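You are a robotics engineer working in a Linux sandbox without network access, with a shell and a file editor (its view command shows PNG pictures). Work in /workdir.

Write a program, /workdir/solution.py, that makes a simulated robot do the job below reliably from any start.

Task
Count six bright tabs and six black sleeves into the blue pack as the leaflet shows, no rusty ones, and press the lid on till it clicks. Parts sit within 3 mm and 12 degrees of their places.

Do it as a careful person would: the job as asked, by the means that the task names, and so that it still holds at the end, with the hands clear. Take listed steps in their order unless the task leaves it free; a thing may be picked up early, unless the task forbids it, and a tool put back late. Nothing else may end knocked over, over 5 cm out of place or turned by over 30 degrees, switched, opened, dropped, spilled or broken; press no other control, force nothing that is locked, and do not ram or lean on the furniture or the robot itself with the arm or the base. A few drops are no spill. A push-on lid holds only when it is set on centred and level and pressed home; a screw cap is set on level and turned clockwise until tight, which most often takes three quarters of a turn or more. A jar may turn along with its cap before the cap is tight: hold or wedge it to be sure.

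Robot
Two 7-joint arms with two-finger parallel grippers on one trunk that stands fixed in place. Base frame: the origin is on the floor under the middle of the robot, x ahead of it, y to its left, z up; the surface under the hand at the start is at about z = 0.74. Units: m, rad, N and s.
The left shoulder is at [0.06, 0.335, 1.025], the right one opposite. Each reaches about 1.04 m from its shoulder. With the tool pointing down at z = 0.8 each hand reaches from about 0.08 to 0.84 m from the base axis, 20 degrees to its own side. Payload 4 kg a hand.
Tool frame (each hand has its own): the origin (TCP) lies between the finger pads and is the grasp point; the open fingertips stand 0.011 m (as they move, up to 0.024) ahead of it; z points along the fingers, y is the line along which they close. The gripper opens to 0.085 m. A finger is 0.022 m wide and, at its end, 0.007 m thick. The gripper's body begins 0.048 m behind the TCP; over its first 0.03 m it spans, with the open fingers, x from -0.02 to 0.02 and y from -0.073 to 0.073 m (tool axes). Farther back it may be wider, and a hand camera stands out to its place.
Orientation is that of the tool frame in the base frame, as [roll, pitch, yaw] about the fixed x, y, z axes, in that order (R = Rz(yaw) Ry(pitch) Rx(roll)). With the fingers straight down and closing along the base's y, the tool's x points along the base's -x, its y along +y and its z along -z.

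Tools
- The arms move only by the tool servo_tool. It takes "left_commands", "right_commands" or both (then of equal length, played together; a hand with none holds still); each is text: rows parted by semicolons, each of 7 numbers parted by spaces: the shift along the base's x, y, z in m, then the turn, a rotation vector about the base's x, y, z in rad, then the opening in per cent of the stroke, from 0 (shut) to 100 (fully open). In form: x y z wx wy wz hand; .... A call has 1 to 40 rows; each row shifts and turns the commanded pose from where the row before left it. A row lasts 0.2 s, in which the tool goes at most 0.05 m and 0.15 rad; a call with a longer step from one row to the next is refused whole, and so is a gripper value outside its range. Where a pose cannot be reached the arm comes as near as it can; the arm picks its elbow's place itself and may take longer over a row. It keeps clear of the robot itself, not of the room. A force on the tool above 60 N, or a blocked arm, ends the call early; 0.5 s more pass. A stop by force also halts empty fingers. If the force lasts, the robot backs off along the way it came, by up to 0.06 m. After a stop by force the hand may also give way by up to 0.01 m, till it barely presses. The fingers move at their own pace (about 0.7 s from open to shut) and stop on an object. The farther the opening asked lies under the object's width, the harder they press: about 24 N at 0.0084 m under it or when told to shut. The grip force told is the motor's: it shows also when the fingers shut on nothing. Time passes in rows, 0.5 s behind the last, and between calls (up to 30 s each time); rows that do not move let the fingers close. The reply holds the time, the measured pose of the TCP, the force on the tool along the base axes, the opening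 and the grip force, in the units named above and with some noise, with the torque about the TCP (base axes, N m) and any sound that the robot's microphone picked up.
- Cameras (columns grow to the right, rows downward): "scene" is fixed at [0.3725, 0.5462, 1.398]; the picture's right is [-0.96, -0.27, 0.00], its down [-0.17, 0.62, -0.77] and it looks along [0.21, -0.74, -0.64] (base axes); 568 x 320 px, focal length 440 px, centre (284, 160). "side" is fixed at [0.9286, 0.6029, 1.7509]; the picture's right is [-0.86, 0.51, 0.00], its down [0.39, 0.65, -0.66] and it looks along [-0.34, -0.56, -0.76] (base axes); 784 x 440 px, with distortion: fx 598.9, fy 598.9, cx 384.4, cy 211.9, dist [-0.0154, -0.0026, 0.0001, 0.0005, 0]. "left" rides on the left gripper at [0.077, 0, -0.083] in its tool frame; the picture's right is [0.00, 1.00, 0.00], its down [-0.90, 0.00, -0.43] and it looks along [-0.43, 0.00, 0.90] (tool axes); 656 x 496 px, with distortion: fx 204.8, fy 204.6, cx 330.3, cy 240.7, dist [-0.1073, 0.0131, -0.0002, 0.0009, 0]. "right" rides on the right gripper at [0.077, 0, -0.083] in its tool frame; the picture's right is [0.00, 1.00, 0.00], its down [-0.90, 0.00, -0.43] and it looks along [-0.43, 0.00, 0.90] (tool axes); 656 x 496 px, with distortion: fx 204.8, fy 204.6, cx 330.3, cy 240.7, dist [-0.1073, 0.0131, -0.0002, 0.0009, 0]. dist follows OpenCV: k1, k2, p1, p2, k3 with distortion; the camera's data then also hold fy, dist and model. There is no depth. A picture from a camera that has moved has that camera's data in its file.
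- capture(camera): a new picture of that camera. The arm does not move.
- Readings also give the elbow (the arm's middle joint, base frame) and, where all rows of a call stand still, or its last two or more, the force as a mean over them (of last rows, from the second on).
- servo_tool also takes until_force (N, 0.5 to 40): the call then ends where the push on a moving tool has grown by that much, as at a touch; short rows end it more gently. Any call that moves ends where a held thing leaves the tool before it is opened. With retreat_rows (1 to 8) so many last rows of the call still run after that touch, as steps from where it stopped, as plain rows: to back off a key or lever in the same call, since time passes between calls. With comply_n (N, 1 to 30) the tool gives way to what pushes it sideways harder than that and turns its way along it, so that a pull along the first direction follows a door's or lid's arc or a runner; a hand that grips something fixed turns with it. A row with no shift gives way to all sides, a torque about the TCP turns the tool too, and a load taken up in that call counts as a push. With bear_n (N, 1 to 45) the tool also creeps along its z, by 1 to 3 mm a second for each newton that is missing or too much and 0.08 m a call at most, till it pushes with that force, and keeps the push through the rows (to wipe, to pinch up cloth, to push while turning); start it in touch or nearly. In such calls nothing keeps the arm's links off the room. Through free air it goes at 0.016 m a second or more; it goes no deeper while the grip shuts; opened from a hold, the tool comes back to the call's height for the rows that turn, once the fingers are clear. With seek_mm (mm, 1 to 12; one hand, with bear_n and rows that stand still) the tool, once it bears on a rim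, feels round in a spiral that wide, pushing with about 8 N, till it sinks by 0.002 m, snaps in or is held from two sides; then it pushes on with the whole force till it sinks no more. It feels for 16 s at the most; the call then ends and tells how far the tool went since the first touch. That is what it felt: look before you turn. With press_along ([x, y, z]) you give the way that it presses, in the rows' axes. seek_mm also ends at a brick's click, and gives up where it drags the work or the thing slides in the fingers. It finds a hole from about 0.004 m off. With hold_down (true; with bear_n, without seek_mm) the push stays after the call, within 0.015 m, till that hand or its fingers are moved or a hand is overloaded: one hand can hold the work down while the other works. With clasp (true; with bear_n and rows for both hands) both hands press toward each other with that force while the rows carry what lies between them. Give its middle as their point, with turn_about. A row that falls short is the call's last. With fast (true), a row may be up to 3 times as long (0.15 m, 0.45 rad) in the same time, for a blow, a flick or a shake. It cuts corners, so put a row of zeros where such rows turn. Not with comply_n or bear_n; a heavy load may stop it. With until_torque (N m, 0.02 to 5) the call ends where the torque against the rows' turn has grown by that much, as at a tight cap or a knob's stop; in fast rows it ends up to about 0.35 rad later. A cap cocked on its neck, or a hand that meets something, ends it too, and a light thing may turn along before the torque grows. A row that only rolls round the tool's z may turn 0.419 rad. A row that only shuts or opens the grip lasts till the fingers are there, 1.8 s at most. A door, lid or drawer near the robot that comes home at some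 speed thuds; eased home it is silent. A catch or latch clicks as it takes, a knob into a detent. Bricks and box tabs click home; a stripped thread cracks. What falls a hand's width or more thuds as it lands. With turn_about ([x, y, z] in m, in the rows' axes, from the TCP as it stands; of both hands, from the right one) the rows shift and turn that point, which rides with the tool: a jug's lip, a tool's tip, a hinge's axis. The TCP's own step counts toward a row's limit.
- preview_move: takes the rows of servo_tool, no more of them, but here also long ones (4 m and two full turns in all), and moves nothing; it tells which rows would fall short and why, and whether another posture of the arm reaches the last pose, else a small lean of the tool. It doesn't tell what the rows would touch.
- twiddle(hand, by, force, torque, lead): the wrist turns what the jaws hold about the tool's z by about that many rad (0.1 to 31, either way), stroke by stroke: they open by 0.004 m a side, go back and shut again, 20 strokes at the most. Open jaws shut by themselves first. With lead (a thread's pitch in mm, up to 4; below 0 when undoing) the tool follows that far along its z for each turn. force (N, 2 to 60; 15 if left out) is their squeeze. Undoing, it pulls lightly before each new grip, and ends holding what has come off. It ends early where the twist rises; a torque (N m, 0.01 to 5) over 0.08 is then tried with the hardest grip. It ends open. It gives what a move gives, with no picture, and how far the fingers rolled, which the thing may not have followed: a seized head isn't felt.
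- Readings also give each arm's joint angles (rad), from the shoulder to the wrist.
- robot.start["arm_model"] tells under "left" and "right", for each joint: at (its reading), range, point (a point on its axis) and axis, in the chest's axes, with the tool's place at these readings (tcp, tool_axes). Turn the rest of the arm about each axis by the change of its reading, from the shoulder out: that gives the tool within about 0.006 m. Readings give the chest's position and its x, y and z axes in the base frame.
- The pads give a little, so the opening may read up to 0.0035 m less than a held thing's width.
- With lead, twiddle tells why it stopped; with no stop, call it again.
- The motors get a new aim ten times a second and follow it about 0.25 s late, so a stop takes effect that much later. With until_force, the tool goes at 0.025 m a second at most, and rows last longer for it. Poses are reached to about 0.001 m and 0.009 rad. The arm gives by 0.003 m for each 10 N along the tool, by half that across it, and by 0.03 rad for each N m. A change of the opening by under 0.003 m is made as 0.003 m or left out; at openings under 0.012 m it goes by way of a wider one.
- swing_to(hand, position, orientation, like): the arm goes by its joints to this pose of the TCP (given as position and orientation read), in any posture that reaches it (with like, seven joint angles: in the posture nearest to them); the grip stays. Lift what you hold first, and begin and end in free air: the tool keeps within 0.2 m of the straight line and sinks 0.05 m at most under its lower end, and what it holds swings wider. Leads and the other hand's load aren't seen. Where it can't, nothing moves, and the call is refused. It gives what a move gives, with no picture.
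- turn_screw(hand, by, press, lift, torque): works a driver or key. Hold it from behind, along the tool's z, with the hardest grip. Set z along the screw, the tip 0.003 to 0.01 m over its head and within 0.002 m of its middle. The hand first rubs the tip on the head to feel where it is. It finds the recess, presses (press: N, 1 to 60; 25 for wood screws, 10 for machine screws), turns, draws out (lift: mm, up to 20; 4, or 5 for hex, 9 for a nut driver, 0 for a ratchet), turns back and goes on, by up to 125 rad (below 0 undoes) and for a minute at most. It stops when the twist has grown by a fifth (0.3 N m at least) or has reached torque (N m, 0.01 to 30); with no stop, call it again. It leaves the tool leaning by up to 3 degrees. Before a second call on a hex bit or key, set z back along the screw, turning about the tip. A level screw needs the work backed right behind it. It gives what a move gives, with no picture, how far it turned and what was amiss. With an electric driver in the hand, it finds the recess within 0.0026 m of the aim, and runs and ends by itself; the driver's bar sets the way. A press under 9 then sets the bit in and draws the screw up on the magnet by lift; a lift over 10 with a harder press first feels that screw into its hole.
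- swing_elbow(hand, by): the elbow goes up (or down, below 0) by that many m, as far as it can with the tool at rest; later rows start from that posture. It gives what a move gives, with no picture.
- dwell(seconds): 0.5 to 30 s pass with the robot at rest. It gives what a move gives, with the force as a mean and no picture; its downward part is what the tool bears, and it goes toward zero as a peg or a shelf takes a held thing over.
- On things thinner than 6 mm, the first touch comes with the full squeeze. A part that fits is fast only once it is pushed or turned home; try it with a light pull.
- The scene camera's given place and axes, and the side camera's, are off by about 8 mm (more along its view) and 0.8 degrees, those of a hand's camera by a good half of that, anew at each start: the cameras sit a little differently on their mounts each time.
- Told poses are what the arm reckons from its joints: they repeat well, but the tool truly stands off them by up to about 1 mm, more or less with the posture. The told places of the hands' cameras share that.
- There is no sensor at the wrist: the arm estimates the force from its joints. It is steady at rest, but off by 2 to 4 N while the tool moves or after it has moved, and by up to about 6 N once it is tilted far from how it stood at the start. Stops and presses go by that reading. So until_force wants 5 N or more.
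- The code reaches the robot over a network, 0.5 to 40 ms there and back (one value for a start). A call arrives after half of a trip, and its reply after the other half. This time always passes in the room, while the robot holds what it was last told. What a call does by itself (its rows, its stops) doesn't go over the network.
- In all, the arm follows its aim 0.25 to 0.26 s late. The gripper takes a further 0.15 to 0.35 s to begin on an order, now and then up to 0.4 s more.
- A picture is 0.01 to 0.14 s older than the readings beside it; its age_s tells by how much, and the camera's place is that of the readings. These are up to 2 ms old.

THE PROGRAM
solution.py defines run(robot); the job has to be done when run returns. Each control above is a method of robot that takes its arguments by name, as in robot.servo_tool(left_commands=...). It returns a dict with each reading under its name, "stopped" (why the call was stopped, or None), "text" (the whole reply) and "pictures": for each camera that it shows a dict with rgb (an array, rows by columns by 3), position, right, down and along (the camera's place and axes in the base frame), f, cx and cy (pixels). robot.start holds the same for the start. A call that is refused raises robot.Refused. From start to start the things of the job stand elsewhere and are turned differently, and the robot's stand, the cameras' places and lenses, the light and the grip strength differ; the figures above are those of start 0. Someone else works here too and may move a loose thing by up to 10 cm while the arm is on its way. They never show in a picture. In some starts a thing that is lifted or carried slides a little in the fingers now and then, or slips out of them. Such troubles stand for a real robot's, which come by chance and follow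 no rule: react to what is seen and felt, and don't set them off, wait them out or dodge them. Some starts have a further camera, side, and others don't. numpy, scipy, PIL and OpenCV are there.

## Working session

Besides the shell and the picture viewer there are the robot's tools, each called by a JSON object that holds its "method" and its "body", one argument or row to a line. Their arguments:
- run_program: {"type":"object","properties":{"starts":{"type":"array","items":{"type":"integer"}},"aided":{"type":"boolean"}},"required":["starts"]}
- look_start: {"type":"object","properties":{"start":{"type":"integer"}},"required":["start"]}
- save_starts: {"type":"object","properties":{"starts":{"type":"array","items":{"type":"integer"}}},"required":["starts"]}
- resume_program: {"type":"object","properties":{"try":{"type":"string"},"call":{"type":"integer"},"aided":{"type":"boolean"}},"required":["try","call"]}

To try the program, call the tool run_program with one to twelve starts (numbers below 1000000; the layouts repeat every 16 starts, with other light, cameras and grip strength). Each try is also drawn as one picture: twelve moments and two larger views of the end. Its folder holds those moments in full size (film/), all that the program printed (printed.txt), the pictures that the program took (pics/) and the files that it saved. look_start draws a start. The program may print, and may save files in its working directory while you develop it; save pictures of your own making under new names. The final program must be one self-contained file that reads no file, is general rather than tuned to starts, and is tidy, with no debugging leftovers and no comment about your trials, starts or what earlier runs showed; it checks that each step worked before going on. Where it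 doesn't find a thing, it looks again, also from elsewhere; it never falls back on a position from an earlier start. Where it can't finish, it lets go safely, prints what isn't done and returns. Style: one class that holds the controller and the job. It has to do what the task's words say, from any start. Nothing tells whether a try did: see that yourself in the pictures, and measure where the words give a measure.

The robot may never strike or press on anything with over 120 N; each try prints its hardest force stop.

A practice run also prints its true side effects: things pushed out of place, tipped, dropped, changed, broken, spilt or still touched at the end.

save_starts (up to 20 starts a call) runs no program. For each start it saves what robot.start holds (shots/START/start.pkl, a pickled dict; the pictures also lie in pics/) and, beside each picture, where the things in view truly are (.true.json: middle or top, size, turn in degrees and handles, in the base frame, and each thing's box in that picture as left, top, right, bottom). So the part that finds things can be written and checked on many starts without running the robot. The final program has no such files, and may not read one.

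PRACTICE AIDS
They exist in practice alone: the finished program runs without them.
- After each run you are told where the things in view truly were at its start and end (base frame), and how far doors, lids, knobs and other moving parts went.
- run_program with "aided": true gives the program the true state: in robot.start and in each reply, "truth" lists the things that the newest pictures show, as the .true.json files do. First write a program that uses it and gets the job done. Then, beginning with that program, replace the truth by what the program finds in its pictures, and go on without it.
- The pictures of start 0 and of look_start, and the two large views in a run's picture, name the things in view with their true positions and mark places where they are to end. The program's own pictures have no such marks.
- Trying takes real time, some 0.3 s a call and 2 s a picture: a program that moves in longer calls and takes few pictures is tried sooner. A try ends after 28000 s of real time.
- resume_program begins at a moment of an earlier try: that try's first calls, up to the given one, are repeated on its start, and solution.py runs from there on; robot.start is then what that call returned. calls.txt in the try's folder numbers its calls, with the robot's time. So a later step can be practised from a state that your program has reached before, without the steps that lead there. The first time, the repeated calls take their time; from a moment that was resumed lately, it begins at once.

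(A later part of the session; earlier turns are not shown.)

{"method": "run_program", "body": {
  "starts": [36,39,40,43,44,46],
  "aided": true
}}

```text
start 36: the program ran to its end; ended at 1424 s after 993 calls; force stops 0; side effects: none; picture: runs/016_start36/film.png
truly, at the start (base frame, m): black plastic sleeve middle [0.781, 0.182, 0.75], turned -172.0 degrees; black plastic sleeve middle [0.835, 0.039, 0.744], turned 83.0 degrees; black plastic sleeve middle [0.606, -0.131, 0.759], turned -149.0 degrees; black plastic sleeve middle [0.617, -0.217, 0.759], turned -86.0 degrees; black plastic sleeve middle [0.623, -0.06, 0.759], turned -27.0 degrees; black plastic sleeve middle [0.708, -0.021, 0.759], turned -9.0 degrees; clear pack lid middle [0.767, -0.228, 0.765], turned -108.0 degrees; blue pack middle [0.663, -0.117, 0.755], turned -97.0 degrees; counting work board middle [0.693, -0.121, 0.75], turned -97.0 degrees
truly, at the end (base frame, m): bright steel tab middle [0.681, -0.083, 0.765], turned -96.0 degrees; black plastic sleeve middle [0.656, -0.057, 0.762], turned 84.0 degrees; bright steel tab middle [0.679, -0.107, 0.765], turned -97.0 degrees; black plastic sleeve middle [0.835, 0.039, 0.744], turned 83.0 degrees; bright steel tab middle [0.682, -0.06, 0.765], turned -96.0 degrees; black plastic sleeve middle [0.647, -0.151, 0.762], turned -98.0 degrees; black plastic sleeve middle [0.649, -0.127, 0.762], turned -95.0 degrees; bright steel tab middle [0.675, -0.13, 0.765], turned -96.0 degrees; bright steel tab middle [0.673, -0.153, 0.765], turned -94.0 degrees; black plastic sleeve middle [0.651, -0.104, 0.762], turned 85.0 degrees; black plastic sleeve middle [0.644, -0.174, 0.762], turned 82.0 degrees;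 bright steel tab middle [0.671, -0.176, 0.765], turned -96.0 degrees; clear pack lid middle [0.767, -0.228, 0.765], turned -108.0 degrees; rusty reject tab middle [0.691, -0.271, 0.764], turned -97.0 degrees; blue pack middle [0.663, -0.117, 0.755], turned -96.0 degrees; counting work board middle [0.693, -0.121, 0.75], turned -97.0 degrees
Setback: the left camera doesn't make out the work board.
Setback: a part isn't seen in its place.
Setback: a part isn't seen in its place.
Setback: a part isn't seen in its place.
Setback: a part isn't seen in its place.
Setback: a part isn't seen in its place.
Setback: a part isn't seen in its place.
Setback: a part isn't seen in its place.
Setback: a part isn't seen in its place.
Setback: a part isn't seen in its place.
Setback: a part isn't seen in its place.
Setback: a part isn't seen in its place.
Setback: a part isn't seen in its place.
Setback: a part isn't seen in its place.
Setback: a part isn't seen in its place.
Setback: a part isn't seen in its place.
Setback: a part isn't seen in its place.
Not done: 0 tabs and 6 sleeves are missing from the pack, and the lid isn't pressed on.
cpu 97

start 39: the program ran to its end; ended at 1690 s after 1136 calls; force stops 0; side effects: none; picture: runs/016_start39/film.png
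truly, at the start (base frame, m): bright steel tab middle [0.625, 0.154, 0.764], turned -87.0 degrees; black plastic sleeve middle [0.716, -0.181, 0.759], turned 138.0 degrees; bright steel tab middle [0.63, 0.046, 0.764], turned -87.0 degrees; black plastic sleeve middle [0.581, 0.122, 0.759], turned -34.0 degrees; black plastic sleeve middle [0.619, 0.21, 0.75], turned 179.0 degrees; black plastic sleeve middle [0.796, -0.226, 0.75], turned -82.0 degrees; bright steel tab middle [0.644, -0.251, 0.764], turned -87.0 degrees; bright steel tab middle [0.646, -0.287, 0.764], turned -87.0 degrees; black plastic sleeve middle [0.545, -0.014, 0.744], turned 93.0 degrees; black plastic sleeve middle [0.583, -0.322, 0.759], turned 17.0 degrees; bright steel tab middle [0.696, -0.303, 0.764], turned -87.0 degrees; clear pack lid middle [0.756, -0.059, 0.765], turned -106.0 degrees; rusty reject tab middle [0.628, 0.082, 0.764], turned -87.0 degrees; blue pack middle [0.641, -0.084, 0.755], turned -87.0 degrees; rusty reject tab middle [0.693, -0.231, 0.764], turned -87.0 degrees; counting work board middle [0.671, -0.083, 0.75], turned -87.0 degrees
truly, at the end (base frame, m): bright steel tab middle [0.653, -0.047, 0.765], turned -87.0 degrees; black plastic sleeve middle [0.629, -0.119, 0.762], turned 96.0 degrees; bright steel tab middle [0.654, -0.07, 0.765], turned -88.0 degrees; black plastic sleeve middle [0.627, -0.072, 0.762], turned -87.0 degrees; bright steel tab middle [0.652, -0.024, 0.765], turned -88.0 degrees; black plastic sleeve middle [0.626, -0.049, 0.762], turned 93.0 degrees; black plastic sleeve middle [0.519, -0.09, 0.75], turned -98.0 degrees; bright steel tab middle [0.655, -0.094, 0.765], turned -87.0 degrees; bright steel tab middle [0.656,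 -0.118, 0.765], turned -87.0 degrees; black plastic sleeve middle [0.545, -0.014, 0.744], turned 93.0 degrees; black plastic sleeve middle [0.628, -0.095, 0.762], turned 93.0 degrees; bright steel tab middle [0.656, -0.141, 0.765], turned -87.0 degrees; clear pack lid middle [0.756, -0.059, 0.765], turned -106.0 degrees; rusty reject tab middle [0.628, 0.082, 0.764], turned -87.0 degrees; rusty reject tab middle [0.693, -0.231, 0.764], turned -87.0 degrees; blue pack middle [0.64, -0.083, 0.755], turned -87.0 degrees
Setback: a part isn't seen in its place.
Setback: a part isn't seen in its place.
Setback: a part isn't seen in its place.
Setback: a part isn't seen in its place.
Setback: a part isn't seen in its place.
Setback: a part isn't seen in its place.
Setback: a part isn't seen in its place.
Setback: a part isn't seen in its place.
Setback: a part isn't seen in its place.
Setback: a part isn't seen in its place.
Setback: a sleeve isn't where it was.
Setback: a part isn't seen in its place.
Setback: the fingers met something on their way down.
Setback: the fingers met something on their way down.
Setback: a part isn't seen in its place.
Setback: the right arm fell short.
Setback: a part doesn't go into its place.
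Not done: 0 tabs and 6 sleeves are missing from the pack, and the lid isn't pressed on.
cpu 139

start 40: the program ran to its end; ended at 1394 s after 974 calls; force stops 0; side effects: none; picture: runs/016_start40/film.png
truly, at the start (base frame, m): bright steel tab middle [0.681, 0.189, 0.764], turned -94.0 degrees; black plastic sleeve middle [0.761, 0.213, 0.759], turned -133.0 degrees; bright steel tab middle [0.673, 0.081, 0.764], turned -94.0 degrees; black plastic sleeve middle [0.584, 0.212, 0.75], turned 67.0 degrees; bright steel tab middle [0.727, 0.131, 0.764], turned -94.0 degrees; black plastic sleeve middle [0.63, -0.21, 0.759], turned -84.0 degrees; black plastic sleeve middle [0.559, -0.285, 0.75], turned 54.0 degrees; black plastic sleeve middle [0.832, -0.05, 0.75], turned -48.0 degrees; black plastic sleeve middle [0.644, -0.328, 0.75], turned 35.0 degrees; clear pack lid middle [0.76, -0.057, 0.765], turned -94.0 degrees; blue pack middle [0.669, -0.05, 0.755], turned -94.0 degrees; counting work board middle [0.699, -0.052, 0.75], turned -94.0 degrees; rusty reject tab middle [0.676, 0.117, 0.764], turned -94.0 degrees
truly, at the end (base frame, m): bright steel tab middle [0.685, -0.039, 0.765], turned -94.0 degrees; black plastic sleeve middle [0.659, -0.015, 0.762], turned -94.0 degrees; bright steel tab middle [0.687, -0.015, 0.765], turned -94.0 degrees; black plastic sleeve middle [0.658, -0.037, 0.762], turned 86.0 degrees; bright steel tab middle [0.688, 0.008, 0.765], turned -94.0 degrees; black plastic sleeve middle [0.656, -0.061, 0.762], turned -94.0 degrees; black plastic sleeve middle [0.654, -0.084, 0.762], turned 86.0 degrees; bright steel tab middle [0.68, -0.11, 0.765], turned -94.0 degrees; bright steel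 tab middle [0.684, -0.063, 0.765], turned -94.0 degrees; black plastic sleeve middle [0.661, 0.009, 0.762], turned -93.0 degrees; black plastic sleeve middle [0.653, -0.108, 0.762], turned 86.0 degrees; bright steel tab middle [0.682, -0.086, 0.765], turned -94.0 degrees; clear pack lid middle [0.76, -0.057, 0.765], turned -94.0 degrees; rusty reject tab middle [0.703, -0.202, 0.764], turned -94.0 degrees; rusty reject tab middle [0.676, 0.117, 0.764], turned -94.0 degrees; blue pack middle [0.67, -0.05, 0.755], turned -94.0 degrees
Setback: a part isn't seen in its place.
Setback: a part isn't seen in its place.
Setback: a part isn't seen in its place.
Setback: a part isn't seen in its place.
Setback: a part isn't seen in its place.
Setback: a part isn't seen in its place.
Setback: a part isn't seen in its place.
Setback: a part isn't seen in its place.
Setback: a part isn't seen in its place.
Setback: a part isn't seen in its place.
Setback: a part isn't seen in its place.
Setback: a part isn't seen in its place.
Setback: a part isn't seen in its place.
Setback: a part isn't seen in its place.
Setback: a part isn't seen in its place.
Not done: 0 tabs and 6 sleeves are missing from the pack, and the lid isn't pressed on.
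cpu 102

start 43: the program ran to its end; ended at 1450 s after 1032 calls; force stops 0; side effects: none; picture: runs/016_start43/film.png
truly, at the start (base frame, m): bright steel tab middle [0.654, 0.254, 0.764], turned -85.0 degrees; black plastic sleeve middle [0.593, 0.233, 0.759], turned 65.0 degrees; bright steel tab middle [0.663, 0.146, 0.764], turned -85.0 degrees; black plastic sleeve middle [0.576, 0.156, 0.745], turned 98.0 degrees; bright steel tab middle [0.709, 0.205, 0.764], turned -85.0 degrees; black plastic sleeve middle [0.611, 0.326, 0.75], turned -107.0 degrees; black plastic sleeve middle [0.595, -0.111, 0.75], turned 66.0 degrees; black plastic sleeve middle [0.658, -0.094, 0.759], turned 73.0 degrees; black plastic sleeve middle [0.851, -0.152, 0.75], turned 115.0 degrees; clear pack lid middle [0.701, -0.316, 0.756], turned -153.0 degrees; rusty reject tab middle [0.737, -0.128, 0.764], turned -85.0 degrees; blue pack middle [0.68, 0.016, 0.755], turned -85.0 degrees; counting work board middle [0.71, 0.019, 0.75], turned -85.0 degrees; rusty reject tab middle [0.66, 0.182, 0.764], turned -85.0 degrees
truly, at the end (base frame, m): bright steel tab middle [0.692, 0.028, 0.765], turned -85.0 degrees; black plastic sleeve middle [0.665, 0.026, 0.762], turned 96.0 degrees; bright steel tab middle [0.69, 0.051, 0.765], turned -85.0 degrees; black plastic sleeve middle [0.576, 0.156, 0.745], turned 98.0 degrees; bright steel tab middle [0.686, 0.075, 0.765], turned -85.0 degrees; black plastic sleeve middle [0.663, 0.049, 0.762], turned -84.0 degrees; black plastic sleeve middle [0.667, 0.002, 0.762], turned 93.0 degrees; bright steel tab middle [0.696, -0.018, 0.765], turned -85.0 degrees; bright steel tab middle [0.693, 0.005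, 0.765], turned -85.0 degrees; black plastic sleeve middle [0.668, -0.022, 0.762], turned 95.0 degrees; black plastic sleeve middle [0.661, 0.073, 0.762], turned 94.0 degrees; bright steel tab middle [0.698, -0.043, 0.765], turned -85.0 degrees; clear pack lid middle [0.701, -0.316, 0.756], turned -153.0 degrees; rusty reject tab middle [0.66, 0.182, 0.764], turned -85.0 degrees; rusty reject tab middle [0.737, -0.128, 0.764], turned -85.0 degrees
Setback: a part isn't seen in its place.
Setback: a part isn't seen in its place.
Setback: a part isn't seen in its place.
Setback: a part isn't seen in its place.
Setback: a part isn't seen in its place.
Setback: a part isn't seen in its place.
Setback: a part isn't seen in its place.
Setback: a part isn't seen in its place.
Setback: a part isn't seen in its place.
Setback: a sleeve isn't where it was.
Setback: a part isn't seen in its place.
Setback: a part isn't seen in its place.
Setback: a part isn't seen in its place.
Setback: a part isn't seen in its place.
Setback: a part isn't seen in its place.
Setback: a part isn't seen in its place.
Setback: a part isn't seen in its place.
Not done: 0 tabs and 6 sleeves are missing from the pack, and the lid isn't pressed on.
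cpu 99

start 44: the program ran to its end; ended at 1183 s after 821 calls; force stops 0; side effects: none; picture: runs/016_start44/film.png
truly, at the start (base frame, m): bright steel tab middle [0.676, 0.25, 0.764], turned -89.0 degrees; black plastic sleeve middle [0.627, 0.21, 0.759], turned 17.0 degrees; bright steel tab middle [0.678, 0.142, 0.764], turned -89.0 degrees; black plastic sleeve middle [0.625, 0.185, 0.759], turned -101.0 degrees; bright steel tab middle [0.727, 0.197, 0.764], turned -89.0 degrees; black plastic sleeve middle [0.836, 0.085, 0.744], turned 90.0 degrees; black plastic sleeve middle [0.769, -0.269, 0.744], turned 10.0 degrees; bright steel tab middle [0.685, -0.156, 0.764], turned -89.0 degrees; black plastic sleeve middle [0.596, -0.178, 0.75], turned -2.0 degrees; black plastic sleeve middle [0.692, -0.286, 0.75], turned -116.0 degrees; bright steel tab middle [0.736, -0.209, 0.764], turned -89.0 degrees; clear pack lid middle [0.781, 0.208, 0.765], turned 88.0 degrees; rusty reject tab middle [0.677, 0.178, 0.764], turned -89.0 degrees; rusty reject tab middle [0.735, -0.137, 0.764], turned -89.0 degrees; blue pack middle [0.686, 0.011, 0.755], turned -89.0 degrees; counting work board middle [0.716, 0.012, 0.75], turned -89.0 degrees
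truly, at the end (base frame, m): bright steel tab middle [0.702, 0.021, 0.765], turned -89.0 degrees; black plastic sleeve middle [0.674, 0.045, 0.762], turned -90.0 degrees; bright steel tab middle [0.699, 0.045, 0.765], turned -89.0 degrees; black plastic sleeve middle [0.674, 0.022, 0.762], turned -88.0 degrees; bright steel tab middle [0.7, 0.068, 0.765], turned -88.0 degrees; black plastic sleeve middle [0.836, 0.085, 0.744], turned 90.0 degrees; black plastic sleeve middle [0.769, -0.269, 0.744], turned 10.0 degrees; bright steel tab middle [0.702, -0.025, 0.765], turned -89.0 degrees; bright steel tab middle [0.702, -0.002, 0.765], turned -89.0 degrees; black plastic sleeve middle [0.675, -0.002, 0.762], turned 92.0 degrees; black plastic sleeve middle [0.675, -0.026, 0.762], turned -90.0 degrees; bright steel tab middle [0.703, -0.048, 0.765], turned -89.0 degrees; clear pack lid middle [0.781, 0.208, 0.765], turned 88.0 degrees; rusty reject tab middle [0.677, 0.178, 0.764], turned -89.0 degrees; rusty reject tab middle [0.735, -0.137, 0.764], turned -89.0 degrees
Setback: a part isn't seen in its place.
Setback: a part isn't seen in its place.
Setback: a part isn't seen in its place.
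Setback: a part isn't seen in its place.
Setback: a part isn't seen in its place.
Setback: a part isn't seen in its place.
Setback: a part isn't seen in its place.
Setback: a part isn't seen in its place.
Setback: a part isn't seen in its place.
Setback: a part isn't seen in its place.
Setback: a sleeve isn't where it was.
Setback: a sleeve isn't where it was.
Setback: a sleeve isn't where it was.
Setback: a sleeve isn't where it was.
Setback: a sleeve isn't where it was.
Setback: a sleeve isn't where it was.
Setback: a sleeve isn't where it was.
Not done: 0 tabs and 6 sleeves are missing from the pack, and the lid isn't pressed on.
cpu 91

start 46: the program ran to its end; ended at 1321 s after 949 calls; force stops 0; side effects: none; picture: runs/016_start46/film.png
truly, at the start (base frame, m): bright steel tab middle [0.585, 0.179, 0.764], turned -93.0 degrees; black plastic sleeve middle [0.52, 0.233, 0.75], turned -85.0 degrees; bright steel tab middle [0.58, 0.071, 0.764], turned -93.0 degrees; black plastic sleeve middle [0.523, 0.2, 0.759], turned 135.0 degrees; bright steel tab middle [0.632, 0.122, 0.764], turned -93.0 degrees; black plastic sleeve middle [0.546, -0.158, 0.759], turned 28.0 degrees; black plastic sleeve middle [0.567, -0.359, 0.75], turned -67.0 degrees; bright steel tab middle [0.566, -0.227, 0.764], turned -93.0 degrees; bright steel tab middle [0.564, -0.263, 0.764], turned -93.0 degrees; black plastic sleeve middle [0.707, -0.06, 0.759], turned 169.0 degrees; black plastic sleeve middle [0.68, 0.042, 0.759], turned 39.0 degrees; bright steel tab middle [0.613, -0.283, 0.764], turned -93.0 degrees; clear pack lid middle [0.511, 0.022, 0.765], turned 88.0 degrees; rusty reject tab middle [0.616, -0.211, 0.764], turned -93.0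 degrees; rusty reject tab middle [0.581, 0.107, 0.764], turned -93.0 degrees; blue pack middle [0.578, -0.06, 0.755], turned -93.0 degrees
truly, at the end (base frame, m): bright steel tab middle [0.591, -0.051, 0.765], turned -93.0 degrees; black plastic sleeve middle [0.565, -0.049, 0.762], turned -94.0 degrees; bright steel tab middle [0.593, -0.027, 0.765], turned -92.0 degrees; black plastic sleeve middle [0.566, -0.026, 0.762], turned 87.0 degrees; bright steel tab middle [0.593, -0.004, 0.765], turned -93.0 degrees; black plastic sleeve middle [0.563, -0.073, 0.762], turned 86.0 degrees; black plastic sleeve middle [0.562, -0.097, 0.762], turned -93.0 degrees; bright steel tab middle [0.59, -0.074, 0.765], turned -93.0 degrees; bright steel tab middle [0.589, -0.098, 0.765], turned -93.0 degrees; black plastic sleeve middle [0.561, -0.12, 0.762], turned -93.0 degrees; black plastic sleeve middle [0.567, -0.003, 0.762], turned 87.0 degrees; bright steel tab middle [0.588, -0.121, 0.765], turned -93.0 degrees; clear pack lid middle [0.511, 0.022, 0.765], turned 88.0 degrees; rusty reject tab middle [0.616, -0.211, 0.764], turned -93.0 degrees; rusty reject tab middle [0.581, 0.107, 0.764], turned -93.0 degrees; blue pack middle [0.577, -0.062, 0.755], turned -93.0 degrees
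Setback: a part isn't seen in its place.
Setback: a part isn't seen in its place.
Setback: a part isn't seen in its place.
Setback: a part isn't seen in its place.
Setback: a part isn't seen in its place.
Setback: a part isn't seen in its place.
Setback: a part isn't seen in its place.
Setback: a part isn't seen in its place.
Setback: a part isn't seen in its place.
Setback: a part isn't seen in its place.
Setback: a part isn't seen in its place.
Setback: a part isn't seen in its place.
Setback: a sleeve isn't where it was.
Setback: a sleeve isn't where it was.
Setback: a part isn't seen in its place.
Setback: a part isn't seen in its place.
Setback: a sleeve isn't where it was.
Not done: 0 tabs and 6 sleeves are missing from the pack, and the lid isn't pressed on.
cpu 95
```

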